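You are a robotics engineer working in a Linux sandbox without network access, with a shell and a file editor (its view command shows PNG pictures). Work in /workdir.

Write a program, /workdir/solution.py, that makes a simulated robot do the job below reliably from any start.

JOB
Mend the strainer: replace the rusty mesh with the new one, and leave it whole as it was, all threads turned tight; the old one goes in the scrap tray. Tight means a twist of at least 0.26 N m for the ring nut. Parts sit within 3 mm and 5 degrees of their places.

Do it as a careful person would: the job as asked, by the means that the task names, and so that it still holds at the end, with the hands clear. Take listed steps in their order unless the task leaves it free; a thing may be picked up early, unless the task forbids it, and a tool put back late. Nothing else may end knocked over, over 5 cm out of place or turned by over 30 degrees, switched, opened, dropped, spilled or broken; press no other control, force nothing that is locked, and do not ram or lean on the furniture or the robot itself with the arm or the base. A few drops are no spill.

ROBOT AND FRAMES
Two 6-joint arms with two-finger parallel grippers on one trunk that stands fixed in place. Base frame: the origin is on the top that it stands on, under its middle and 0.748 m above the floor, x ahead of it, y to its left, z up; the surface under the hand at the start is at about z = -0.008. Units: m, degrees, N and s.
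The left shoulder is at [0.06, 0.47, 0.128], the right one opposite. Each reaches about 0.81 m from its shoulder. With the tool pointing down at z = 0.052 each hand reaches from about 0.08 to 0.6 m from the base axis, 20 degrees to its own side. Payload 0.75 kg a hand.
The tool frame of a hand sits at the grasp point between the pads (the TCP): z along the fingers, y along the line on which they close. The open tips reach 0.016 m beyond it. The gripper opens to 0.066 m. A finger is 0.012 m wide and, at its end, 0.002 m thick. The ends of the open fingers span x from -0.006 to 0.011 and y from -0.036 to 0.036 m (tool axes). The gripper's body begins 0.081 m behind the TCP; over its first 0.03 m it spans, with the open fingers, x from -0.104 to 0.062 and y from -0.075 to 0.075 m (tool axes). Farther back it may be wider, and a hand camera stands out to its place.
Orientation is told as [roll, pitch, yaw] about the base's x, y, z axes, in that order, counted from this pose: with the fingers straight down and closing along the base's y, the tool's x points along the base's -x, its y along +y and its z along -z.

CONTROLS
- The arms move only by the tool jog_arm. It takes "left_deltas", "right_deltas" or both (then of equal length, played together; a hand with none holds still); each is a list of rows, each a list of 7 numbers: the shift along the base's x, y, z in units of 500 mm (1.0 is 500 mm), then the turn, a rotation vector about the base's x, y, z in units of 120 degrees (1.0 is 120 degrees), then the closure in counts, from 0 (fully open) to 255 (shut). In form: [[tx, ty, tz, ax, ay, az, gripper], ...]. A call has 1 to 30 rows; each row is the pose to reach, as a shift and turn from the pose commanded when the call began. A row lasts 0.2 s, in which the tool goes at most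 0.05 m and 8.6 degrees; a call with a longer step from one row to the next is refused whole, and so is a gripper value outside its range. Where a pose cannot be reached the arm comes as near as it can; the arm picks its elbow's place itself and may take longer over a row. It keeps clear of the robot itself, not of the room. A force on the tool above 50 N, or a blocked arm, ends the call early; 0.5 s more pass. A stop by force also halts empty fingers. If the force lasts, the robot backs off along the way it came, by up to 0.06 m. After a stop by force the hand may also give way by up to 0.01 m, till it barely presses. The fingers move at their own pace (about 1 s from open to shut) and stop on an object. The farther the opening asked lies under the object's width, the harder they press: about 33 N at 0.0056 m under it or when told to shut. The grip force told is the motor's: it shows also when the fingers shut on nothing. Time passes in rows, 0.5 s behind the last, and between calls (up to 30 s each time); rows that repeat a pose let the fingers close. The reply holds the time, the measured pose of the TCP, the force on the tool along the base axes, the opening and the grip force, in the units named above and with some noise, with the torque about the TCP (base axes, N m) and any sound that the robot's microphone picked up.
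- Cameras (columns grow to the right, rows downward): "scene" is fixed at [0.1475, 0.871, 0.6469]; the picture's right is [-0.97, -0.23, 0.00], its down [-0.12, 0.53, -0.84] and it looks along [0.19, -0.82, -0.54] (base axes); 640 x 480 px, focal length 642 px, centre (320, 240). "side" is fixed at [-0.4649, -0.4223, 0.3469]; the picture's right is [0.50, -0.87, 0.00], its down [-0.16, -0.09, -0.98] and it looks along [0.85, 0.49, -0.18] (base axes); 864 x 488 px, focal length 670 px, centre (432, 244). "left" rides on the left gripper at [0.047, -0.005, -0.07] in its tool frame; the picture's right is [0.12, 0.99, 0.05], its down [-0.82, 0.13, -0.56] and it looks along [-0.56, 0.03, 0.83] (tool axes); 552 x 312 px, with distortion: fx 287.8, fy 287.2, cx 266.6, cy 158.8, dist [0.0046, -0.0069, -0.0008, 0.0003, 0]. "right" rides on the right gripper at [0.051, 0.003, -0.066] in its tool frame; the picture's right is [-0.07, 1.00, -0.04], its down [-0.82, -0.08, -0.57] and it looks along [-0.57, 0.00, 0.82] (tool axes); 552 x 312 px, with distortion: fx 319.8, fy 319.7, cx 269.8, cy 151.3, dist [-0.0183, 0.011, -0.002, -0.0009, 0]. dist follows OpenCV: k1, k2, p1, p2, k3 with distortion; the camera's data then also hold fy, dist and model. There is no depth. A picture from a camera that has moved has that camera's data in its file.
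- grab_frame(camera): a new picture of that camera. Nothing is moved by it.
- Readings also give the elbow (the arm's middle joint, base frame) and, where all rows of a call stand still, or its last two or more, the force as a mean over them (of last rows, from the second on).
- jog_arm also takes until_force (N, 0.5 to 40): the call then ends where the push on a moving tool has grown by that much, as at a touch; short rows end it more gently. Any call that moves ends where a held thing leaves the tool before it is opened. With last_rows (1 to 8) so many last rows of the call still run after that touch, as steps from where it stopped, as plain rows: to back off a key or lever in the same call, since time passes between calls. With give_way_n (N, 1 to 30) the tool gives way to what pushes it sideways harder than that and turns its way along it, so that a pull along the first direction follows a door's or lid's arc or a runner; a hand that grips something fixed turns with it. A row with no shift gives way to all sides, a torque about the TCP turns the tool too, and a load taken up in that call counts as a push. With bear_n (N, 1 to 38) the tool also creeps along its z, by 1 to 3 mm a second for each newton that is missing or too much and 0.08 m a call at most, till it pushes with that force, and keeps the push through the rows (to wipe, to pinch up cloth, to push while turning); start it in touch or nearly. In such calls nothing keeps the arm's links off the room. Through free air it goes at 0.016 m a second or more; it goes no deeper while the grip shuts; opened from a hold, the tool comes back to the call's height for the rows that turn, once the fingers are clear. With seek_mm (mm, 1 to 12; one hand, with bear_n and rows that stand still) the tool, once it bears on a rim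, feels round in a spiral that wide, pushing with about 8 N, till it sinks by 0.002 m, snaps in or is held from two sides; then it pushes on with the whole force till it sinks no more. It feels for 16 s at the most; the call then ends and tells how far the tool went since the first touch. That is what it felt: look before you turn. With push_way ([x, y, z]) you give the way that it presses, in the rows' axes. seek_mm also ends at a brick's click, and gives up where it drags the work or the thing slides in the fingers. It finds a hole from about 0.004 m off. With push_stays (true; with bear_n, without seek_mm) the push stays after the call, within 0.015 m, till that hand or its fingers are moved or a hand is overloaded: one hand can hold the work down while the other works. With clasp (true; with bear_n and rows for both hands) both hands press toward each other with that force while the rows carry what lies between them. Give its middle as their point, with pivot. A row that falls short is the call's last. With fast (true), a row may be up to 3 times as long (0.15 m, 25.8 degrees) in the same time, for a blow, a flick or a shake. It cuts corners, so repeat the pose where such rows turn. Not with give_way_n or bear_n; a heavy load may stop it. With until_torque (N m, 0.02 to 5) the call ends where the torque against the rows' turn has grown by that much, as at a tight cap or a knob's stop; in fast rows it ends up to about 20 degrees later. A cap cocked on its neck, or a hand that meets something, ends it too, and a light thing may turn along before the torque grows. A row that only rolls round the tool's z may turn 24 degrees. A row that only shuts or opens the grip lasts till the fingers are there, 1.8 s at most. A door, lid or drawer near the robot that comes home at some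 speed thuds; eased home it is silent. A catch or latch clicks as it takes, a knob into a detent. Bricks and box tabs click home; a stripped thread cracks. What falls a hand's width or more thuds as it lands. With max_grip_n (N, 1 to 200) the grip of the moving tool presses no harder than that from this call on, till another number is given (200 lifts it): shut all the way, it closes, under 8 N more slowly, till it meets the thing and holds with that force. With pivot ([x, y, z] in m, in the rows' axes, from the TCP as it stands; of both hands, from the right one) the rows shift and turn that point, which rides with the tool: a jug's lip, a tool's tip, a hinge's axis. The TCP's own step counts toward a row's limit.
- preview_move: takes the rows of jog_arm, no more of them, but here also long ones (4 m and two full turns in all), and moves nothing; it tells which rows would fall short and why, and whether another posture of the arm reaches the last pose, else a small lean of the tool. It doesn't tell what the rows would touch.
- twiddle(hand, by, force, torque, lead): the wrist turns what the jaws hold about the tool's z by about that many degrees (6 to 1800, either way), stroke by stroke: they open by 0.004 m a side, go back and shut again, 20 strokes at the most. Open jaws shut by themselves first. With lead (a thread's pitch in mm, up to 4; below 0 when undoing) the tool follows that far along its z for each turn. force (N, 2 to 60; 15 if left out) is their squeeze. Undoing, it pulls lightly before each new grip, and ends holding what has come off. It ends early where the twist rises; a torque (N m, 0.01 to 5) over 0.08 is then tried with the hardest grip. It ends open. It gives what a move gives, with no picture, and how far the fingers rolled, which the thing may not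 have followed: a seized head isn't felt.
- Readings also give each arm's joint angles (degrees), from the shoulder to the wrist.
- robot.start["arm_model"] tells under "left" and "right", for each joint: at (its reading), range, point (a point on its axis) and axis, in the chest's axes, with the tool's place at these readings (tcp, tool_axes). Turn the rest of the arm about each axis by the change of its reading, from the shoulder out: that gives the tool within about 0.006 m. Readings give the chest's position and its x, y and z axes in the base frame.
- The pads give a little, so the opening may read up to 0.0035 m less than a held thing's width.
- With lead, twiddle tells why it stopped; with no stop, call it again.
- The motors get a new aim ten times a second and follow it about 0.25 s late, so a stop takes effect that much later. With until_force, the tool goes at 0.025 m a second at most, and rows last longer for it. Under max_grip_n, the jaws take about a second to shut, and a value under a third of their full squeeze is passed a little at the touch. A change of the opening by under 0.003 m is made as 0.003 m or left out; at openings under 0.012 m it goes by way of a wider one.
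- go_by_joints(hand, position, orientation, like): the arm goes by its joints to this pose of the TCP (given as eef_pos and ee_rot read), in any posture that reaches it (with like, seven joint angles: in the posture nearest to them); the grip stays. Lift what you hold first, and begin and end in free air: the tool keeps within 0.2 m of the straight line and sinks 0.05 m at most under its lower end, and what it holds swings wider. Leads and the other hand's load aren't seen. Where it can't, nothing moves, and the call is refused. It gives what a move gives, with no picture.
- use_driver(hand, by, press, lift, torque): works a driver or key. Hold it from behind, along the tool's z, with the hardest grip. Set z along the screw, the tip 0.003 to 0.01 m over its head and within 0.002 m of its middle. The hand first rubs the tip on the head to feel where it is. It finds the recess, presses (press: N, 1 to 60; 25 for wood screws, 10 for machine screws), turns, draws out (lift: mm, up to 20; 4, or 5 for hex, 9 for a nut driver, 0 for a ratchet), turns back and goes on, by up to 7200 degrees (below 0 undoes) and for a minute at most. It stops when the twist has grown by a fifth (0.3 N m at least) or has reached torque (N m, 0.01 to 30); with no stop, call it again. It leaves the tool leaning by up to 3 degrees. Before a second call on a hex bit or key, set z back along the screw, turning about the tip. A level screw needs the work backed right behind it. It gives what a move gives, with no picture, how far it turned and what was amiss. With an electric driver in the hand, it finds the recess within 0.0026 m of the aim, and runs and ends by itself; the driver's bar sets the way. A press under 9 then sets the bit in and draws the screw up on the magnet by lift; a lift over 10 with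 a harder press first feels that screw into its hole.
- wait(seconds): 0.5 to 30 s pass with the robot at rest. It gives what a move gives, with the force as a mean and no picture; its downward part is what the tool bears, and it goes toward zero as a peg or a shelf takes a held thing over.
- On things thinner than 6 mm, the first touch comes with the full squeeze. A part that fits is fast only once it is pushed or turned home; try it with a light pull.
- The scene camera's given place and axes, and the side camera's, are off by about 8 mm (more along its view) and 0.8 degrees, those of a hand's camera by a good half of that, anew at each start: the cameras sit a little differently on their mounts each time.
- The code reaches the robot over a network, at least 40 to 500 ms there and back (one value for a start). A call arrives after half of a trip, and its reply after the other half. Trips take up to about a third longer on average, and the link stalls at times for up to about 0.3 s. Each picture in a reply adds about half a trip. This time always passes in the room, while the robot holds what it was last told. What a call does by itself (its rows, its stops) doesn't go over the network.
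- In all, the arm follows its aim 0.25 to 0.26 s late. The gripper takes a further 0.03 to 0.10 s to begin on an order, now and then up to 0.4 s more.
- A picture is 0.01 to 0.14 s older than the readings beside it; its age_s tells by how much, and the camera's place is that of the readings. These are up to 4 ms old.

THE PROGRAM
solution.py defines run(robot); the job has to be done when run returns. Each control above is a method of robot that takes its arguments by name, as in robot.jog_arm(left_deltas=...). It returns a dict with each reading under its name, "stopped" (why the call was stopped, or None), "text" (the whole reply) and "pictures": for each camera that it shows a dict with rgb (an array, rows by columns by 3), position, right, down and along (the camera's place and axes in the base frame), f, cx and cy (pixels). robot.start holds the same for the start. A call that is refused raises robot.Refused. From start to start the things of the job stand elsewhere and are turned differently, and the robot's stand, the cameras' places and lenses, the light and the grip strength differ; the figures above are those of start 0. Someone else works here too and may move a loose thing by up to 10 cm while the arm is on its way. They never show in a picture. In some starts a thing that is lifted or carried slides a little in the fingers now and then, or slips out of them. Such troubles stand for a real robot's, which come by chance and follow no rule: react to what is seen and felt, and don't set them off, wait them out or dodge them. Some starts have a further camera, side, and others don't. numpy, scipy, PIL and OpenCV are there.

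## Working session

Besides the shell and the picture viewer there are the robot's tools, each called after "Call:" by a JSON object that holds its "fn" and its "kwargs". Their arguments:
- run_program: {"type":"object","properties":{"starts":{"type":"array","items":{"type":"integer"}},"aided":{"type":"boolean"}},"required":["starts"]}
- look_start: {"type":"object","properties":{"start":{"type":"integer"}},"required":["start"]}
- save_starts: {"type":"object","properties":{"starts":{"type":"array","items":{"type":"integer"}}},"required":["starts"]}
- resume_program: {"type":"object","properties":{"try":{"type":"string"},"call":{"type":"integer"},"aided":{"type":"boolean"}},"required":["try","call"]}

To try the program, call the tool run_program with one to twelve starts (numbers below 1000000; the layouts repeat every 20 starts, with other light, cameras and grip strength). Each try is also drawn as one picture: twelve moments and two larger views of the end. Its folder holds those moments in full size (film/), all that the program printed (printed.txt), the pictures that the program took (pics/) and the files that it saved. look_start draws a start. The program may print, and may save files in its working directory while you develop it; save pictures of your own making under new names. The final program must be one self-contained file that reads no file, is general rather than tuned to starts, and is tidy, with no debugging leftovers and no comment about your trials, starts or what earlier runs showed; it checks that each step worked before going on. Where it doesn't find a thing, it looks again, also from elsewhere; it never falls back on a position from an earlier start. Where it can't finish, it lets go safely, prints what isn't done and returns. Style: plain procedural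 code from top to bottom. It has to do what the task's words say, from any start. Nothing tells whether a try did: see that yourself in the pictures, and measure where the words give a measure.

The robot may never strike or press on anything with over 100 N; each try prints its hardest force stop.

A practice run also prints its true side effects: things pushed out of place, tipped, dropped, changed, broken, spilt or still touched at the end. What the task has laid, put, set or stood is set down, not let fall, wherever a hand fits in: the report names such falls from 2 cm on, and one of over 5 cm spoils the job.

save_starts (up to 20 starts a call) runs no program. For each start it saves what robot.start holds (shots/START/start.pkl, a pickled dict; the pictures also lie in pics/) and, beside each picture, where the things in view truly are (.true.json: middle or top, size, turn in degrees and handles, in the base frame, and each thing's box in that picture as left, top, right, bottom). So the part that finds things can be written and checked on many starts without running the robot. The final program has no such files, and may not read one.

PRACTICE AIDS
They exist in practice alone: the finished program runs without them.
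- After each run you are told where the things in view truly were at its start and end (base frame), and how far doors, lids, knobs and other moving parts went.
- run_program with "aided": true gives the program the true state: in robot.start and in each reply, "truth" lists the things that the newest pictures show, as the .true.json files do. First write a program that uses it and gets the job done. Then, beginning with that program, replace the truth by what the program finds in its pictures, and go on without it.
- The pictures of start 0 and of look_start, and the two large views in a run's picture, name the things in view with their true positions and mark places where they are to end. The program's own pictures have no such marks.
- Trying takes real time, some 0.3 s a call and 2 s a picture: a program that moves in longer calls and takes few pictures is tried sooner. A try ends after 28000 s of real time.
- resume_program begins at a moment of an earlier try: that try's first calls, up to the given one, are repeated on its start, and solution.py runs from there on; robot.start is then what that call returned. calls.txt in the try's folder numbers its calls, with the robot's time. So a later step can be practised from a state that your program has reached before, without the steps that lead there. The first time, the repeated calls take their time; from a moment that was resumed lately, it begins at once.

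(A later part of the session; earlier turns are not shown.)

Call:
{"fn": "run_program", "kwargs": {"starts": [0,4], "aided": true}}

```text
start 0: the program ran to its end; ended at 231 s after 145 calls; force stops 0; side effects: none; picture: runs/025_start0/film.png
truly, at the start (base frame, m): new mesh middle [0.179, -0.057, 0.028], turned 170.0 degrees; swirl plug middle [0.251, 0.028, 0.104], turned -91.0 degrees; strainer bowl middle [0.251, 0.028, 0.098], turned -91.0 degrees; ring nut middle [0.251, 0.028, 0.057], turned -91.0 degrees; drain knob middle [0.251, 0.028, 0.142], turned -91.0 degrees; rusty mesh middle [0.251, 0.028, 0.074], turned -91.0 degrees; scrap top [0.351, -0.157, 0.004], turned 83.0 degrees; strainer head middle [0.251, 0.028, 0.03], turned -91.0 degrees; strainer board middle [0.312, 0.033, -0.004], turned -95.0 degrees; scrap tray middle [0.351, -0.157, 0.011], turned 83.0 degrees; teal t-shirt middle [0.581, -0.168, 0.024], its own corners (two of the hem, then the upper outer ends) [[0.66, -0.171, -0.006], [0.587, -0.172, -0.006], [0.541, -0.065, -0.007], [0.628, -0.249, -0.007]], the middle of its top edge [0.499, -0.137, -0.003], 20% lying open; strainer leaflet middle [0.627, 0.222, 0.125], turned -100.0 degrees
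truly, at the end (base frame, m): new mesh middle [0.179, -0.057, 0.028], turned 170.0 degrees; swirl plug middle [0.251, 0.028, 0.104], turned -91.0 degrees; strainer bowl middle [0.251, 0.028, 0.098], turned -91.0 degrees; ring nut middle [0.251, 0.028, 0.057], turned -91.0 degrees; drain knob middle [0.251, 0.028, 0.142], turned -91.0 degrees; rusty mesh middle [0.251, 0.028, 0.074], turned -91.0 degrees; scrap top [0.351, -0.157, 0.004], turned 83.0 degrees; strainer board middle [0.312, 0.033, -0.004], turned -95.0 degrees; strainer head middle [0.251, 0.028, 0.03], turned -91.0 degrees; strainer leaflet middle [0.627, 0.222, 0.125], turned -100.0 degrees; scrap tray middle [0.351, -0.157, 0.011], turned 83.0 degrees; folded teal t-shirt middle [0.517, -0.446, 0.028], turned 85.0 degrees; folded teal t-shirt middle [0.516, -0.441, 0.006], turned 84.0 degrees; linen tray middle [0.517, -0.443, -0.002], turned 85.0 degrees; teal t-shirt middle [0.581, -0.168, 0.024], its own corners (two of the hem, then the upper outer ends) [[0.66, -0.171, -0.006], [0.587, -0.172, -0.006], [0.541, -0.065, -0.007], [0.628, -0.249, -0.007]], the middle of its top edge [0.499, -0.137, -0.003], 20% lying open
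 steps 0 t 230.8 L 0 M 145

start 4: the program ran to its end; ended at 225 s after 138 calls; force stops 0; side effects: none; picture: runs/025_start4/film.png
truly, at the start (base frame, m): new mesh middle [0.171, -0.18, 0.028], turned -144.0 degrees; swirl plug middle [0.239, 0.008, 0.104], turned -105.0 degrees; strainer bowl middle [0.239, 0.008, 0.098], turned -105.0 degrees; ring nut middle [0.239, 0.008, 0.057], turned -105.0 degrees; drain knob middle [0.239, 0.008, 0.141], turned -105.0 degrees; rusty mesh middle [0.239, 0.008, 0.074], turned -105.0 degrees; scrap top [0.287, -0.153, 0.004], turned 2.0 degrees; strainer head middle [0.239, 0.008, 0.03], turned -105.0 degrees; scrap tray middle [0.287, -0.153, 0.011], turned 2.0 degrees; strainer board middle [0.302, 0.014, -0.004], turned -96.0 degrees; teal t-shirt middle [0.568, -0.19, 0.024], its own corners (two of the hem, then the upper outer ends) [[0.647, -0.194, -0.006], [0.575, -0.194, -0.007], [0.53, -0.087, -0.007], [0.614, -0.272, -0.007]], the middle of its top edge [0.487, -0.158, -0.003], 20% lying open; strainer leaflet middle [0.616, 0.18, 0.125], turned -93.0 degrees; folded teal t-shirt middle [0.501, -0.468, 0.027], turned 85.0 degrees; folded teal t-shirt middle [0.5, -0.462, 0.006], turned 83.0 degrees; linen tray middle [0.501, -0.465, -0.002], turned 84.0 degrees
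truly, at the end (base frame, m): new mesh middle [0.171, -0.18, 0.028], turned -144.0 degrees; swirl plug middle [0.239, 0.008, 0.104], turned -105.0 degrees; strainer bowl middle [0.239, 0.008, 0.098], turned -105.0 degrees; ring nut middle [0.239, 0.008, 0.057], turned -105.0 degrees; drain knob middle [0.239, 0.008, 0.141], turned -105.0 degrees; rusty mesh middle [0.239, 0.008, 0.074], turned -105.0 degrees; scrap top [0.287, -0.153, 0.004], turned 2.0 degrees; strainer board middle [0.302, 0.014, -0.004], turned -96.0 degrees; strainer head middle [0.239, 0.008, 0.03], turned -105.0 degrees; strainer leaflet middle [0.616, 0.18, 0.125], turned -93.0 degrees; scrap tray middle [0.287, -0.153, 0.011], turned 2.0 degrees; folded teal t-shirt middle [0.501, -0.468, 0.027], turned 85.0 degrees; folded teal t-shirt middle [0.5, -0.462, 0.006], turned 83.0 degrees; linen tray middle [0.501, -0.465, -0.002], turned 84.0 degrees; teal t-shirt middle [0.568, -0.19, 0.024], its own corners (two of the hem, then the upper outer ends) [[0.647, -0.194, -0.006], [0.575, -0.194, -0.007], [0.53, -0.087, -0.007], [0.614, -0.272, -0.007]], the middle of its top edge [0.487, -0.158, -0.003], 20% lying open
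 steps 0 t 225.1 L 0 M 138
```

```bash
cd /workdir; cat runs/025*/out.txt
```

```text
settle 1 [-0.4  0.1  0. ] 0.4
  feel 2 0.7/1 1.1/4 0.7/6 0.8/8 1.1/10 0.9/10 0.7/10 0.5/16 0.7/17 0.7/17 0.6/20
  roll [ 0.   0.  -0.6] [-0.8  0.9  0. ]
settle 2 [ 0.  -0.2 -1.4] 1.7 0.2
  feel 2 2.0/3 1.8/5 0.5/6 0.6/7 1.2/9 1.1/13 1.5/15 0.6/16 1.0/18 0.4/20 1.6/21
  roll [-0.4 -0.4 -1.2] [-1.6  0.  -2.3]
settle 7 [-1.2  0.6 -1.6] 2.1 0.7 2.7 1.9 1.1 1.5 1.4
  feel 2 1.2/2 0.5/4 1.1/7 0.8/7 0.2/9 0.5/11 0.8/14 2.1/17 1.4/18 0.6/22
  roll [ 0.4 -1.5 -0.3] [-0.3 -1.4 -1.4]
settle 1 [-0.3 -0.1  1. ] 0.3
  feel 2 0.7/2 0.9/7 1.3/10 1.7/12 0.8/14 1.4/16 0.9/16 0.5/19 0.3/21
  roll [-0.8 -0.3 -2.5] [-1.5  0.6 -2.3]
settle 7 [-0.4  1.2 -0.8] 1.3 0.6 1.6 1.1 1.2 1.2 1.3
  feel 2 1.2/2 2.0/7 2.3/8 1.0/10 1.7/15 0.5/17 0.2/18 1.0/19 1.2/22
  roll [-0.4  0.  -0.1] [-1.5  1.9 -1.1]
settle 1 [-0.2 -0.4  0.1] 0.4
  feel 5 0.6/5 0.6/9 0.3/14 0.4/19 0.7/24 0.9/29 0.7/36 0.6/40 0.7/44 0.5/49
  roll [-1.1  0.2 -3.5] [-1.4 -0.9 -3.7]
settle 4 [-0.2  0.  -0.4] 1.0 1.1 0.6 0.2
  feel 5 0.9/6 0.9/11 1.7/18 0.7/21 1.0/26 0.8/31 1.4/36 0.9/40 0.7/45
  roll [-0.8  0.3 -1.8] [-0.6  0.4 -3.2]
settle 3 [-0.1 -0.3 -1.3] 0.7 0.6 0.3
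  feel 5 1.4/6 0.5/11 0.5/18 0.3/23 1.0/28 0.8/32 0.2/37 0.4/42 0.5/48
  roll [ 0.1  0.1 -1.3] [-0.6  0.  -3.2]
settle 2 [-0.3 -0.3  0.8] 0.5 0.4
  feel 2 0.9/2 0.9/2 0.4/7 0.4/11 0.8/11 0.6/12 0.7/13 0.6/14 0.9/18 0.6/21
  roll [-0.5  0.8 -0.5] [-1.6  1.4  0.4]
settle 6 [-0.  -0.2 -0.7] 0.4 1.1 1.3 1.1 1.7 0.2
  feel 2 1.2/3 1.2/5 0.2/7 2.1/9 0.9/12 0.6/13 0.7/15 0.3/18 0.2/19 0.6/23
  roll [-0.3  1.7 -0.3] [ 0.8  1.6 -0.3]
settle 5 [-0.3 -0.3 -1.2] 1.0 1.0 0.8 1.2 0.4
  feel 2 0.3/3 0.6/5 0.3/6 0.5/9 0.1/10 0.6/14 2.8/20
  roll [-0.1  0.2 -0.1] [ 0.7  1.8 -1.5]
settle 1 [0.2 0.4 1.1] 0.5
  feel 2 0.4/2 0.3/4 0.3/6 0.3/8 1.3/12 0.2/13 0.8/15 1.2/17 0.8/22
  roll [1.6 0.8 0. ] [ 2.   0.7 -1.2]
settle 2 [ 0.1  0.4 -0.6] 0.5 0.5
  feel 2 0.3/2 0.5/3 0.2/4 0.9/6 1.0/8 0.5/12 1.4/14 1.0/16 0.5/17 1.3/18 0.7/22
  roll [1.  0.6 0. ] [ 1.   1.2 -0.8]
settle 4 [-0.1  0.1 -0.2] 2.1 1.4 0.6 0.1
  feel 5 0.6/6 1.0/11 0.3/17 0.7/21 0.6/26 1.8/32 0.6/36 0.5/41 1.1/45
  roll [-0.1  0.3 -2.8] [ 0.9  1.  -2.9]
settle 2 [ 0.  -0.3 -0.2] 1.0 0.3
  feel 5 0.4/6 0.5/12 0.2/17 0.5/21 1.0/26 1.2/32 0.6/36 1.0/42 0.9/46
  roll [-1.4  0.3 -1.7] [-1.6  0.2 -2. ]
settle 1 [ 0.2 -0.4 -0.2] 0.5
  feel 5 0.3/5 0.2/10 1.0/15 0.9/20 0.9/25 0.8/33 1.3/36 0.2/41 0.9/46
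  roll [-1.1 -0.2 -2.5] [-1.1  0.1 -2.9]
```

```bash
cd /workdir && ls && wc -l v3/*.py && cat mk3.py && cat v3/a_motion.py
```

```text
__pycache__
dev
mk.sh
mk2.sh
mk3.py
mont.py
pics
res.py
runs
see.py
shots
solution.py
start0
tab.py
tr.py
v2
v3
xp
  291 v3/a_motion.py
  314 v3/b_vision.py
   35 v3/c_shapes.py
  112 v3/d_room.py
   56 v3/dbg.py
  228 v3/e_find.py
  158 v3/f_handle.py
  227 v3/g_job.py
   25 v3/pre.py
 1446 total
"""mk3.py [stop=N] [res=RUN:STEP] [final] [extra=FILE]"""
import sys,glob,pickle,base64,zlib,os,py_compile
a=dict((x.split('=')+[''])[:2] for x in sys.argv[1:])
s=''.join(open(f).read() for f in sorted(glob.glob('/workdir/v3/[a-z]_*.py')))
if 'final' in a: s=''.join(l for l in s.splitlines(True) if '# DBG' not in l)
else:
    res=None
    if 'res' in a:
        run,i=a['res'].split(':'); i=int(i); d=glob.glob('/workdir/runs/%s'%run)[0]; l=pickle.load(open(d+'/steps.pkl','rb'))[i]
        res=(i,base64.b64encode(zlib.compress(pickle.dumps(dict(l['state'],reply=l['reply'])))).decode())
        c=[x.split() for x in open(d+'/calls.txt')]; c=min((x for x in c if x[0].isdigit()),key=lambda x:abs(float(x[1])-l['reply']['t']))
        print(os.path.basename(d),'call',c,l['name'],l['reply']['t'])
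    s+='\nRESUME = %r\nSTOP = %s\n'%(res,a.get('stop',999))+open('/workdir/v3/dbg.py').read()
    if 'extra' in a: s+=open(a['extra']).read()
open('/workdir/solution.py','w').write(s); py_compile.compile('/workdir/solution.py')
import types

import cv2
import numpy as np
from scipy.optimize import least_squares
from scipy.spatial.transform import Rotation

# Lengths are in millimetres and angles in degrees throughout.
HANDS = ("left", "right")
JOINTS = [0, 1, 3, 4, 5, 6]
DOWN = np.diag([-1.0, 1.0, -1.0])
UP = np.array([0.0, 0.0, 1.0])
WRIST_REACH = 597.0
WIDE = 66.0

# A joint's aim leads its reading by its sag, and by its friction in the way that it runs.
SAG = np.array([0, -1.2, -0.46, 0, 0, 0])
FRICTION = np.array([0.12, 1.05, 0.32, 0.05, 0.13, 0.12])

S = types.SimpleNamespace()


class Trouble(Exception):
    """A step went wrong."""


# ---------------------------------------------------------------- geometry

def turn(vector):
    return Rotation.from_rotvec(vector, degrees=True).as_matrix()


def turn_of(matrix):
    return Rotation.from_matrix(matrix).as_rotvec(degrees=True)


def about_z(angle):
    return turn([0, 0, angle])


def norm(vector):
    return float(np.linalg.norm(vector))


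def wrap(angle, period=360):
    return (angle + period / 2) % period - period / 2


def bearing(vector):
    return float(np.degrees(np.arctan2(vector[1], vector[0])))


def turn_onto(a, b):
    """The shortest turn that takes one direction to another."""
    axis = np.cross(a, b)
    return turn(axis * np.degrees(np.arctan2(norm(axis), a @ b)) / max(norm(axis), 1e-9))


def posture(yaw, tilt=0.0):
    """Tool axes: fingers down, tilted forward toward the yaw, with the camera behind them."""
    return about_z(yaw) @ turn([0, -tilt, 0]) @ DOWN


def yaw_of(R):
    return bearing(R[:, 1]) - 90


# ---------------------------------------------------------------- arm model

def arm_model(start, hand):
    data = start["arm_model"][hand]
    chest = np.array(start["chest position"])
    axes = np.array(data["axis"])[JOINTS]
    return types.SimpleNamespace(
        at=np.array(data["at"])[JOINTS],
        points=(np.array(data["point"])[JOINTS] + chest) * 1000,
        axes=axes / np.linalg.norm(axes, axis=1)[:, None],
        tcp=(np.array(data["tcp"]) + chest) * 1000,
        tool=Rotation.from_matrix(np.array(data["tool_axes"]).T).as_matrix())


def forward(hand, angles):
    """Tool place, tool axes and Jacobian (per radian) at these joint angles."""
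    arm = S.arm[hand]
    R, t, axes, points = np.eye(3), np.zeros(3), [], []
    for axis, point, step in zip(arm.axes, arm.points, turn(arm.axes * (angles - arm.at)[:, None])):
        axes.append(R @ axis)
        points.append(R @ point + t)
        t, R = t + R @ (point - step @ point), R @ step
    p = R @ arm.tcp + t
    return p, R @ arm.tool, np.hstack([np.cross(axes, p - np.array(points)), axes]).T


def inverse(hand, p, R, angles):
    angles = np.array(angles, float)
    weight = np.array([1, 1, 1, 1000, 1000, 1000.0])
    for _ in range(40):
        p0, R0, J = forward(hand, angles)
        error = np.r_[p - p0, np.radians(turn_of(R @ R0.T))] * weight
        if np.abs(error).max() < 0.005:
            break
        J = J * weight[:, None]
        step = np.degrees(np.linalg.solve(J.T @ J + np.eye(6), J.T @ error))
        angles += step * min(1, 15 / max(np.abs(step).max(), 1e-9))
    return angles


def shoulder(hand):
    return S.arm[hand].points[1]


def outward(hand, p):
    return bearing(p - shoulder(hand))


def stretch(hand, p, R=DOWN):
    """Distance from the shoulder to the wrist with the tool at this pose."""
    arm = S.arm[hand]
    length = (arm.tcp - arm.points[4]) @ arm.tool[:, 2]
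    return norm(p - length * R[:, 2] - shoulder(hand))


# ---------------------------------------------------------------- readings

def read_pose(hand):
    angles = S.reply[hand + "_ee_rot"]
    return np.array(S.reply[hand + "_eef_pos"]) * 1000, Rotation.from_euler("xyz", angles, degrees=True).as_matrix() @ DOWN


def read_joints(hand):
    return inverse(hand, *read_pose(hand), np.array(S.reply[hand + "_joint angles"])[JOINTS])


def place(hand):
    return read_pose(hand)[0]


def opening(hand):
    return S.reply[hand + "_width"] * 1000


def support(hand):
    """Upward force on the tool."""
    return S.reply[hand + "_contact_force"][2]


def twist(hand):
    """Torque about the tool's axis, anticlockwise seen from above."""
    return -read_pose(hand)[1][:, 2] @ S.reply[hand + "_ft_torque"]


def wrist(hand):
    """How far the wrist is rolled from its middle, anticlockwise seen from above."""
    angles = read_joints(hand)
    return angles[5] * np.sign(forward(hand, angles)[2][5, 5])


def lean(hand, p):
    """Turn from the tool axes as read to the true ones; it swings with the arm."""
    swing = about_z(outward(hand, p))
    return swing @ S.lean[hand] @ swing.T


def tool_axes(hand):
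    p, R = read_pose(hand)
    return lean(hand, p) @ R


# ---------------------------------------------------------------- moving

def lead(hand):
    angles = read_joints(hand)
    return inverse(hand, *S.aim[hand], angles) - angles


def play(hand, poses):
    """Aim the hand at these poses, one row each, and note how much of each joint's friction is taken up."""
    angles, extra = read_joints(hand), lead(hand)
    for first in range(0, len(poses), 30):
        p0, R0 = S.aim[hand]
        part = poses[first:first + 30]
        rows = [[*((p - p0) / 500).tolist(), *(turn_of(R @ R0.T) / 120).tolist(), S.closure[hand]] for p, R in part]
        S.reply = S.robot.jog_arm(**{hand + "_deltas": rows})
        S.aim[hand] = part[-1]
        if S.reply["stopped"]:
            S.aim[hand] = forward(hand, read_joints(hand) + 0.3 * SAG)[:2]
            raise Trouble("the %s arm was stopped: %s" % (hand, S.reply["stopped"]))
    run = read_joints(hand) - angles
    strained = np.clip(S.strain[hand] + lead(hand) - extra, -FRICTION, FRICTION)
    S.strain[hand] = np.where(np.abs(run) > np.maximum(0.07, FRICTION / 4), np.sign(run) * FRICTION, strained)


def glide(hand, p, R, step=30.0):
    """Go straight to a pose (R: true axes), giving each joint the lead that it needs."""
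    p = np.array(p, float)
    R = lean(hand, p).T @ R
    if stretch(hand, p, R) > WRIST_REACH:
        raise Trouble("a pose is out of reach")
    p0, R0 = read_pose(hand)
    swing = turn_of(R @ R0.T)
    count = int(max(1, np.ceil(norm(p - p0) / step), np.ceil(norm(swing) / 6)))
    mark = angles = read_joints(hand)
    strain, aims = S.strain[hand], []
    for part in np.arange(1, count + 1) / count:
        before, angles = angles, inverse(hand, p0 + part * (p - p0), turn(part * swing) @ R0, angles)
        runs = np.abs(angles - mark) > 0.12
        strain, mark = np.where(runs, np.sign(angles - mark) * FRICTION, strain), np.where(runs, angles, mark)
        aims += [angles + SAG + strain] if aims else [before + SAG + strain, angles + SAG + strain]
    poses = [S.aim[hand]]
    for aim in aims:
        (pa, Ra), (pb, Rb, _) = poses[-1], forward(hand, aim)
        swing = turn_of(Rb @ Ra.T)
        count = int(max(1, np.ceil(norm(pb - pa) / 48), np.ceil(norm(swing) / 8.3)))
        poses += [(pa + part * (pb - pa), turn(part * swing) @ Ra) for part in np.arange(1, count + 1) / count]
    play(hand, poses[1:] + poses[-1:])
    S.strain[hand] = strain
    S.aim[hand] = forward(hand, read_joints(hand) + 0.88 * lead(hand) + 0.12 * (SAG + strain))[:2]


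def tip(hand):
    """The point that has to be placed, in the tool's axes."""
    return S.held[hand].origin if S.held[hand] else np.zeros(3)


def miss(hand, p, R):
    return place(hand) - p + (tool_axes(hand) - R) @ tip(hand)


def creep(hand, p, R):
    """One short step toward a pose; rather than reverse the sticky shoulder, the tool pitches a little."""
    angles = read_joints(hand)
    run = inverse(hand, p, lean(hand, p).T @ R, angles) - angles
    _, axes, J = forward(hand, angles)
    pitch = np.linalg.pinv(J) @ np.r_[np.cross(axes @ tip(hand), J[3:, 1]), J[3:, 1]]
    if abs(run[1]) < 0.6 * abs(pitch[1]) and np.sign(run[1]) * S.strain[hand][1] < FRICTION[1] / 2:
        run -= pitch * run[1] / pitch[1]
    uptake = np.where(np.abs(run) > 0.05, np.sign(run) * FRICTION - S.strain[hand], 0)
    play(hand, [forward(hand, angles + lead(hand) + run + uptake)[:2]] * 2)


def settle(hand, p, R, across=0.7, height=1.5):
    """Move until the reading is at the pose."""
    for _ in range(7):
        off, askew = miss(hand, p, R), norm(turn_of(tool_axes(hand) @ R.T))
        if norm(off[:2]) < across and abs(off[2]) < height and askew < 1:
            return
        if norm(off) > 8 or askew > 2.5 or abs(support(hand)) > 6:
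            glide(hand, p, R, 10)
        else:
            creep(hand, p, R)


def nudge(hand, rise=0.0, rows=2):
    """Raise or lower the aim, whatever the tool meets."""
    p, R = S.aim[hand]
    play(hand, [(p + rise * UP, R)] * rows)


def feel(hand, p, R, force, step=2.0):
    """Creep straight down to a place; tells whether this force held the tool up before it."""
    for _ in range(int((place(hand)[2] - p[2]) / step + force + 8)):
        height = place(hand)[2]
        if support(hand) > 5:
            nudge(hand, -max(1.5, (force - support(hand)) / 4))
        else:
            creep(hand, np.r_[p[:2], height - step], R)
        if place(hand)[2] < p[2]:
            return False
        if support(hand) > force + 8 * max(0, height - place(hand)[2] - 0.6):
            break
    return True


def ease(hand):
    """Stop pushing or pulling."""
    for _ in range(5):
        if abs(support(hand) - 1) > 3.5:
            nudge(hand, (support(hand) - 1) / 2.5)


def grip(hand, width):
    S.closure[hand] = int(round(255 * (1 - width / WIDE)))
    nudge(hand)
    return opening(hand)


def roll(hand, angle, step=20.0, rise=0.0):
    """Turn the wrist alone; positive is anticlockwise seen from above."""
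    p, R = S.aim[hand]
    count = int(max(1, np.ceil(abs(angle) / step)))
    play(hand, [(p + part * rise * UP, turn(-R[:, 2] * angle * part) @ R) for part in np.arange(1, count + 1) / count])
```

```bash
cd /workdir && cat v3/b_vision.py v3/c_shapes.py
```

```text
# ---------------------------------------------------------------- cameras

def camera_axes(picture):
    return Rotation.from_matrix(np.array([picture["right"], picture["down"], picture["along"]]).T).as_matrix()


def project(picture, points):
    """Pixels of points given in the camera's axes."""
    depth = np.maximum(points[..., 2], 1e-3)
    x, y = points[..., 0] / depth, points[..., 1] / depth
    k1, k2, p1, p2, k3 = picture.get("dist", np.zeros(5))
    r2 = np.minimum(x * x + y * y, 2.5)
    scale = 1 + k1 * r2 + k2 * r2 ** 2 + k3 * r2 ** 3
    x, y = (x * scale + 2 * p1 * x * y + p2 * (r2 + 2 * x * x), y * scale + p1 * (r2 + 2 * y * y) + 2 * p2 * x * y)
    return np.stack([picture["f"] * x + picture["cx"] - 0.5, picture.get("fy", picture["f"]) * y + picture["cy"] - 0.5], -1)


def profiles(image, pixels, normals, reach):
    """Slope of the image along a short line through each pixel."""
    offsets = np.arange(-reach - 1, reach + 1.01, 0.5)
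    spots = (pixels[:, None] + offsets[None, :, None] * normals[:, None]).astype(np.float32)
    values = cv2.remap(image, spots[..., 0], spots[..., 1], cv2.INTER_LINEAR, borderMode=cv2.BORDER_REPLICATE)
    return offsets[2:-2], (values[:, 4:] - values[:, :-4]) / 2


def peaks(offsets, slopes):
    index, rows = np.clip(slopes.argmax(1), 1, len(offsets) - 2), np.arange(len(slopes))
    a, b, c = slopes[rows, index - 1], slopes[rows, index], slopes[rows, index + 1]
    fine = np.clip(0.5 * (a - c) / np.minimum(a - 2 * b + c, -1e-6), -1, 1)
    return offsets[index] + 0.5 * fine, np.where((b >= a) & (b >= c), b, 0)


# Three edges of a finger in the tool's axes, and the part of each that the camera sees.
FINGER_EDGES = np.array([[[-17.96, 4.61, -30], [-0.83, -0.12, 17]],
                         [[-2, 0.01, 15.14], [8, 0.15, 15.44]],
                         [[7.93, 0.94, 17], [17.42, 21.69, -30]]])
FINGER_SPANS = [np.linspace(0, 0.93, 20), np.linspace(0.25, 0.75, 6), np.linspace(0.05, 0.8, 20)]
FINGER_OUTLINE = np.array([[-27, 7, -55], [-2, -0.3, 16.5], [8.6, -0.3, 16.5], [8.6, 1.5, 16.5],
                           [21, 29, -46], [21, 90, -46], [-27, 90, -55]])


def calibrate(hand, picture):
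    """Find how the hand's camera truly sits from the fingers in its picture."""
    p, R = read_pose(hand)
    spot, axes = R.T @ (np.array(picture["position"]) * 1000 - p), R.T @ camera_axes(picture)
    S.told_mount[hand] = spot, axes
    points, tangents = [], []
    for side in (-1, 1):
        for edge, span in zip(FINGER_EDGES, FINGER_SPANS):
            a, b = (edge + [0, opening(hand) / 2, 0]) * [1, side, 1]
            points.append(a + span[:, None] * (b - a))
            tangents.append(np.tile(side * (b - a) / norm(b - a), (len(span), 1)))
    points, tangents = np.vstack(points), np.vstack(tangents)
    image = np.log(cv2.GaussianBlur(picture["rgb"].astype(np.float32).mean(2), (0, 0), 0.7) + 40)

    def seen(x, where):
        return project(picture, (where - spot - x[:3]) @ (turn(x[3:]) @ axes))

    x, spread = np.zeros(6), np.array([4, 4, 4, 0.3, 0.3, 0.3])
    for reach in (30, 25, 18, 12, 8, 4, 3, 2, 2):
        pixels = seen(x, points)
        along = seen(x, points + 0.1 * tangents) - pixels
        normals = along[:, ::-1] * [1, -1] / np.linalg.norm(along, axis=1)[:, None]
        offset, strength = peaks(*profiles(image, pixels, normals, reach))
        good = (strength > 0.08) & (pixels > 4).all(1) & (pixels < np.array(image.shape[::-1]) - 5).all(1)
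        found = pixels + offset[:, None] * normals
        x = least_squares(lambda y: np.r_[((seen(y, points) - found) * normals).sum(1)[good] / max(0.5, reach / 5), y / spread],
                          x, loss="soft_l1").x
    S.mount[hand] = spot + x[:3], turn(x[3:]) @ axes


def tints_of(picture):
    """Red over green, green over blue and lightness, as logarithms."""
    red, green, blue = np.moveaxis(np.log(cv2.GaussianBlur(picture["rgb"].astype(np.float32), (0, 0), 1.5) + 8), 2, 0)
    return np.array([red - green, green - blue, np.minimum(np.minimum(red, green), blue)])


def white_of(picture):
    """The tint of the lightest part of a picture, which is the white table."""
    tints = tints_of(picture)
    return np.median(tints[:, tints[2] >= np.percentile(tints[2], 92)], axis=1)[:, None, None]


COLOURS = {
    "red": lambda warm, yellow, light: (warm > 0.3) & (yellow < 0.45 * warm),
    "rust": lambda warm, yellow, light: (warm > 0.13) & (yellow > 0),
    "blue": lambda warm, yellow, light: yellow < -0.1,
    "white": lambda warm, yellow, light: (np.hypot(warm, yellow) < 0.13) & (light > -1.1),
    "yellow": lambda warm, yellow, light: (yellow > 0.15) & (np.abs(warm - 0.04) < 0.12 + 0.1 * yellow),
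    "board": lambda warm, yellow, light: np.hypot(warm + 0.24, yellow - 0.12) < 0.15,
    "clear": lambda warm, yellow, light: warm < 0.2,
}


def coloured(view, colour):
    return COLOURS[colour](*view.tints) & ~view.hidden


def edge_maps(image):
    """How much of an edge each pixel is, for eight directions of the edge's normal."""
    gx, gy = [cv2.Sobel(image, cv2.CV_32F, *order, scale=1 / 8) for order in ((1, 0), (0, 1))]
    slopes = np.array([np.linalg.norm(gx * np.cos(a) + gy * np.sin(a), axis=2) for a in np.arange(8) * np.pi / 8], np.float32)
    merit = slopes / (slopes + 8)
    return np.array([cv2.GaussianBlur(layer, (0, 0), 1.0) for layer in merit - np.roll(merit, 4, axis=0)])


def lookup(image, pixels, along=None):
    """Values at these pixels, 0 outside the picture; edge maps also need the way that each edge runs."""
    height, width = image.shape[-2:]
    u, v = np.round(pixels[..., 0]).astype(int), np.round(pixels[..., 1]).astype(int)
    index = np.clip(v, 0, height - 1), np.clip(u, 0, width - 1)
    if along is not None:
        index = np.round(np.arctan2(along[:, 0], -along[:, 1]) * 8 / np.pi).astype(int) % 8, *index
    return image[index] * ((u >= 0) & (u < width) & (v >= 0) & (v < height))


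def make_view(hand, picture, width):
    """A hand camera's picture with the camera's place and axes, and where the fingers hide the scene."""
    told_spot, told_axes = S.told_mount[hand]
    spot, axes = S.mount[hand]
    R = camera_axes(picture) @ told_axes.T
    p = np.array(picture["position"]) * 1000 - R @ told_spot
    tool = lean(hand, p) @ R
    fingers = np.zeros(picture["rgb"].shape[:2], np.uint8)
    plain = {key: value for key, value in picture.items() if key != "dist"}
    for side in (-1, 1):
        corners = (FINGER_OUTLINE + [0, width / 2, 0]) * [1, side, 1]
        cv2.fillPoly(fingers, [np.round(project(plain, (corners - spot) @ axes)).astype(np.int32)], 1)
    hidden = cv2.dilate(fingers, np.ones((7, 7)), borderType=cv2.BORDER_CONSTANT, borderValue=1) > 0
    image = np.log(cv2.GaussianBlur(picture["rgb"].astype(np.float32), (0, 0), 0.8) + 50) * 150
    return types.SimpleNamespace(
        hand=hand, picture=picture, tcp=p, tool=tool, eye=p + tool @ spot, axes=tool @ axes, hidden=hidden,
        image=image, edges=edge_maps(image), tints=tints_of(picture) - S.white[hand])


def look(hand):
    return make_view(hand, S.robot.grab_frame(camera=hand)["pictures"][hand], opening(hand))


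def pixels_of(view, points):
    return project(view.picture, (np.asarray(points, float) - view.eye) @ view.axes)


def rays_of(view, pixels):
    picture = view.picture
    matrix = np.array([[picture["f"], 0, picture["cx"]], [0, picture.get("fy", picture["f"]), picture["cy"]], [0, 0, 1.0]])
    flat = cv2.undistortPoints(np.asarray(pixels, float).reshape(-1, 1, 2) + 0.5, matrix,
                               np.array(picture.get("dist", np.zeros(5)), float)).reshape(-1, 2)
    return np.c_[flat, np.ones(len(flat))] @ view.axes.T


def spots_at(view, pixels, height):
    """Where the rays through these pixels meet a level plane."""
    rays = rays_of(view, pixels)
    return view.eye + rays * ((height - view.eye[2]) / np.minimum(rays[:, 2], -1e-3))[:, None]


# ---------------------------------------------------------------- edge models

def rim(radius, z, count=48):
    angles = np.arange(count) * 2 * np.pi / count
    return (np.c_[radius * np.cos(angles), radius * np.sin(angles), np.full(count, z)],
            np.c_[-np.sin(angles), np.cos(angles), np.zeros(count)])


def segment(a, b, count):
    a, b = np.array(a, float), np.array(b, float)
    return np.linspace(a, b, count + 2)[1:-1], np.tile((b - a) / norm(b - a), (count, 1))


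def flanks(radius, z0, z1, eye, count=8):
    """The two outline edges of an upright cylinder."""
    distance = norm(eye[:2])
    if distance < radius * 1.02:
        return []
    angles = np.arctan2(eye[1], eye[0]) + np.array([-1, 1]) * np.arccos(radius / distance)
    return [segment([x, y, z0], [x, y, z1], count) for x, y in zip(radius * np.cos(angles), radius * np.sin(angles))]


def covered(points, eye, solids, margin=0.15):
    """Which points lie behind one of these upright cylinders (radius, bottom, top)."""
    result, way = np.zeros(len(points), bool), eye - points
    way[:, 2] += 1e-9
    for radius, z0, z1 in solids:
        a, b = (z0 + margin - points[:, 2]) / way[:, 2], (z1 - margin - points[:, 2]) / way[:, 2]
        low, high = np.maximum(np.minimum(a, b), 0), np.minimum(np.maximum(a, b), 1)
        nearest = np.clip(-(points[:, :2] * way[:, :2]).sum(1) / (way[:, :2] ** 2).sum(1), low, high)
        result |= (low < high) & (np.linalg.norm(points[:, :2] + nearest[:, None] * way[:, :2], axis=1) < radius - margin)
    return result


def join(curves):
    return np.vstack([points for points, _ in curves]), np.vstack([tangents for _, tangents in curves])


def head_edges(eye):
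    """Foot plate, body and pipe ends of the head; its x runs along the pipes."""
    curves = [rim(26.8, 5.3, 40), *flanks(26.8, 5.3, 40, eye, 4)]
    for side in (-1, 1):
        curves += [segment([-45.5, side * 40, 5.3], [45.5, side * 40, 5.3], 20),
                   segment([side * 54.6, -31, 5.3], [side * 54.6, 31, 5.3], 16)]
    corner, tangents = rim(9.1, 5.3, 16)
    slanted = (np.abs(corner[:, :2]) > 0.1).all(1)
    curves.append((corner[slanted] + np.sign(corner[slanted]) * [45.5, 30.9, 0], tangents[slanted]))
    centre, lay, stand = np.array([0, 0, 24.7]), [1, 2, 0], [2, 0, 1]
    pipe_eye = (eye - centre)[lay]
    corners = np.radians(60 * np.arange(7))
    corners = np.c_[17 * np.cos(corners), 17 * np.sin(corners), np.zeros(7)]
    pipes = []
    for side in (-1, 1):
        pipes += [*flanks(12.75, side * 28, side * 40.6, pipe_eye, 4), *flanks(10.4, side * 52, side * 66, pipe_eye, 4),
                  rim(10.1, side * 66, 24)]
        for a, b in zip(corners, corners[1:]):
            pipes += [segment(a + side * 40.6 * UP, a + side * 52 * UP, 3),
                      *[segment(a + side * x * UP, b + side * x * UP, 4) for x in (40.6, 52)]]
    points, tangents = join(curves + [(p[:, stand] + centre, t[:, stand]) for p, t in pipes])
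    solids = [(12.75, -40.6, 40.6), (10.1, -66, 66), (14.7, 40.6, 52), (14.7, -52, -40.6)]
    keep = ~covered((points - centre)[:, lay], pipe_eye, solids, 0.05) & ~covered(points, eye, [(26.8, 5.3, 45)])
    return points[keep], tangents[keep]


def edges_of(stack, eye):
    """Visible edges of parts stacked on one axis, given as {name: height of its foot}."""
    curves, solids = [], []
    for name, foot in stack.items():
        shape = SHAPES[name]
        if name == "head":
            curves.append(head_edges(eye))
        curves += [rim(radius, foot + z, count) for radius, z, count in shape["rims"]]
        for radius, z0, z1, count in shape["flanks"]:
            curves += flanks(radius, foot + z0, foot + z1, eye, count)
        solids += [(radius, foot + z0, foot + z1) for radius, z0, z1 in shape["solids"]]
    points, tangents = join(curves)
    keep = ~covered(points, eye, solids)
    return points[keep], tangents[keep]


def outline(view, stack, origin, axes):
    """A placed stack's edge points, their pixels and the way that each edge runs in the picture."""
    points, tangents = edges_of(stack, (view.eye - origin) @ axes)
    points = points @ axes.T + origin
    pixels = pixels_of(view, points)
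    along = pixels_of(view, points + 0.05 * tangents @ axes.T) - pixels
    return points, pixels, along / (np.linalg.norm(along, axis=1)[:, None] + 1e-12)


def judge(view, stack, origin, axes):
    """A placed stack with a score for how well the picture bears it out."""
    _, pixels, along = outline(view, stack, origin, axes)
    seen = lookup(~view.hidden, pixels)
    score = (lookup(view.edges, pixels, along) * seen).sum() / max(seen.sum(), 0.3 * len(seen))
    return types.SimpleNamespace(origin=origin, axes=axes, score=float(score), seen=float(seen.mean()))


def track(view, stack, origin, axes, spread, pivot=0.0):
    """Fit a stack's edges to the picture, from a guess with this spread (shift and turn, in the stack's axes)."""
    spread, centre = np.array(spread, float), pivot * UP

    def pose(x):
        R = axes @ turn(x[3:])
        return origin + axes @ (centre + x[:3]) - R @ centre, R

    def measure(x, reach):
        p, R = pose(x)
        points, pixels, along = outline(view, stack, p, R)
        keep = lookup(~view.hidden, pixels)
        keep[0] |= not keep.any()
        points, pixels, along = (points[keep] - p) @ R, pixels[keep], along[keep]
        normals = along[:, ::-1] * [1, -1]
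        lines = [profiles(view.image, pixels + side * along, normals, reach) for side in (-1.2, 0, 1.2)]
        moved = [pixels_of(view, points @ R.T + p) for p, R in map(pose, x + np.eye(6) / 100)]
        return lines[0][0], np.linalg.norm(sum(slopes for _, slopes in lines) / 3, axis=2), ((moved - pixels) * normals).sum(2).T * 100

    offsets, slopes, J = measure(np.zeros(6), 45)
    merit = slopes / (slopes + 12)
    merit -= cv2.blur(merit, (25, 1))
    random, trials, rows = np.random.default_rng(0), np.zeros((1, 6)), np.arange(len(J))
    for count, blur, scale in ((6000, 5, 1), (3000, 3.6, 0.4), (2000, 2.4, 0.16), (1500, 1.6, 0.064)):
        soft = cv2.GaussianBlur(merit, (0, 1), sigmaX=blur, sigmaY=0.01)
        trials = trials[random.integers(len(trials), size=count)] + random.normal(size=(count, 6)) * spread * scale
        index = np.clip(np.round((trials @ J.T - offsets[0]) * 2).astype(int), 0, len(offsets) - 1)
        score = soft[rows, index].mean(1) - 0.001 * ((trials / spread) ** 2).sum(1)
        trials = trials[np.argsort(-score)[:count // 100]]
    x = trials[0]
    for reach in (3, 2.5, 2, 1.5):
        offsets, slopes, J = measure(x, reach)
        offset, strength = peaks(offsets, slopes)
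        step, scale = np.zeros(6), reach / 4
        for _ in range(4):
            miss = J @ step - offset
            weight = (strength > 4) * strength / (strength + 8) / (scale ** 2 + miss ** 2) / 2
            step -= np.linalg.solve(J.T @ (J * weight[:, None]) + np.diag(spread ** -2), J.T @ (weight * miss) + (x + step) / spread ** 2)
        x = x + step
    return judge(view, stack, *pose(x))


def scan(view, stack, origin, axes, reach, plane=np.eye(3)[:, :2]):
    """Score the places of a stack on a plane round a guess; gives (score, origin, axes) for each tile of it."""
    edges, results = view.edges * ~view.hidden, []
    tile = float(np.clip(norm(origin - view.eye) / 6, 20, 45))
    count = int(np.ceil(reach / tile - 0.5))
    for shift in tile * (np.argwhere(np.ones((2 * count + 1,) * 2)) - count):
        p = origin + plane @ shift
        distance = (p - view.eye) @ view.axes[:, 2]
        if norm(shift) > reach + tile / 2 or not 40 < distance < 520 or norm((p - view.eye) @ view.axes[:, :2] * [1, 1.5]) > 1.5 * distance:
            continue
        points, pixels, along = outline(view, stack, p, axes)
        side = int(np.clip(tile * view.picture["f"] / distance / 1.5, 4, 40))
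        steps = (np.argwhere(np.ones((side, side))) + 0.5) / side - 0.5
        J = np.array([pixels_of(view, points + way * tile / 2) - pixels_of(view, points - way * tile / 2) for way in plane.T])
        score = lookup(edges, pixels + np.tensordot(steps, J, 1), along).mean(1)
        results.append((float(score.max()), p + tile * plane @ steps[score.argmax()], axes))
    return results

# Each part as rims (radius, height, points), flanks (radius, from, to, points) and opaque cylinders, from its foot up.
SHAPES = {
    "head": dict(rims=[], flanks=[], solids=[(22.5, 40, 56)]),
    "neck": dict(rims=[(20.1, 56.2, 48), (22.9, 56.4, 48), (26.8, 41.2, 40)], flanks=[], solids=[]),
    "post": dict(rims=[(6.7, 60.4, 24)], flanks=[], solids=[(8.2, 46, 58.5)]),
    "mesh": dict(rims=[(12.5, 54.5, 36), (8.6, 54, 28), (12.5, 0.4, 36), (8.6, 1, 28)], flanks=[(12.5, 0, 55, 12)], solids=[(12.4, 1, 54)]),
    "plug": dict(rims=[(14.3, 10.8, 48), (6.5, 22.8, 16)], flanks=[], solids=[(14.3, 8, 10.8), (6.5, 10.8, 22.8)]),
    "bowl": dict(rims=[(9.1, 83.7, 36), (5.1, 94.2, 20), (3.7, 95.7, 20)], flanks=[(5.2, 85, 94, 5)],
                 solids=[(9.1, 79.6, 83.7), (5, 83.7, 94.2), (17, 10, 76)]),
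    "ring": dict(rims=[(28.4, 19.2, 72), (20.6, 19.2, 48), (28.4, 0.3, 48)], flanks=[], solids=[(28.4, 0.3, 19.2)]),
    "knob": dict(rims=[(24.1, 12.1, 48), (21.6, 16.2, 48), (24.1, -0.5, 48)], flanks=[(24.1, 0, 12, 4)],
                 solids=[(24.1, -0.5, 12.1), (21.6, 12.1, 16.2)]),
}
SEATS = {"head": 0, "neck": 0, "post": 0, "mesh": 46, "plug": 93, "bowl": 50, "ring": 46.8, "knob": 134}


def stack_of(*names):
    return {name: SEATS[name] for name in ("head", *names)}


def part(shape, colour, radius, height, hold, width, gape, draw, stops, bite, push, rider=None):
    """hold: height of the grip over the foot; width, gape: openings that hold it and pass it; draw: lift that frees it
    from the head; stops: heights over its seat for lining up; bite: from where it is guided; push: force to go home."""
    stack, carried = ({shape: 0, rider: 0}, {shape: 0, rider: -3}) if rider else ({shape: 0}, {shape: 0})
    return types.SimpleNamespace(**locals())


PARTS = {
    "knob": part("knob", "red", 24, 16, 18.5, 46.8, WIDE, 32, [17], 9, 28),
    "bowl": part("bowl", "clear", 29, 96, 70, 38.1, WIDE, 83, [73, 18], 4, 14, "ring"),
    "plug": part("plug", "blue", 15, 23, 33, 13.6, 40, 30, [13], 8, 26),
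    "old mesh": part("mesh", "rust", 13, 55, 40, 23.4, 48, 30, [19], 4, 0),
    "new mesh": part("mesh", "white", 13, 55, 40, 23.4, 48, 30, [19], 4, 0),
}
```

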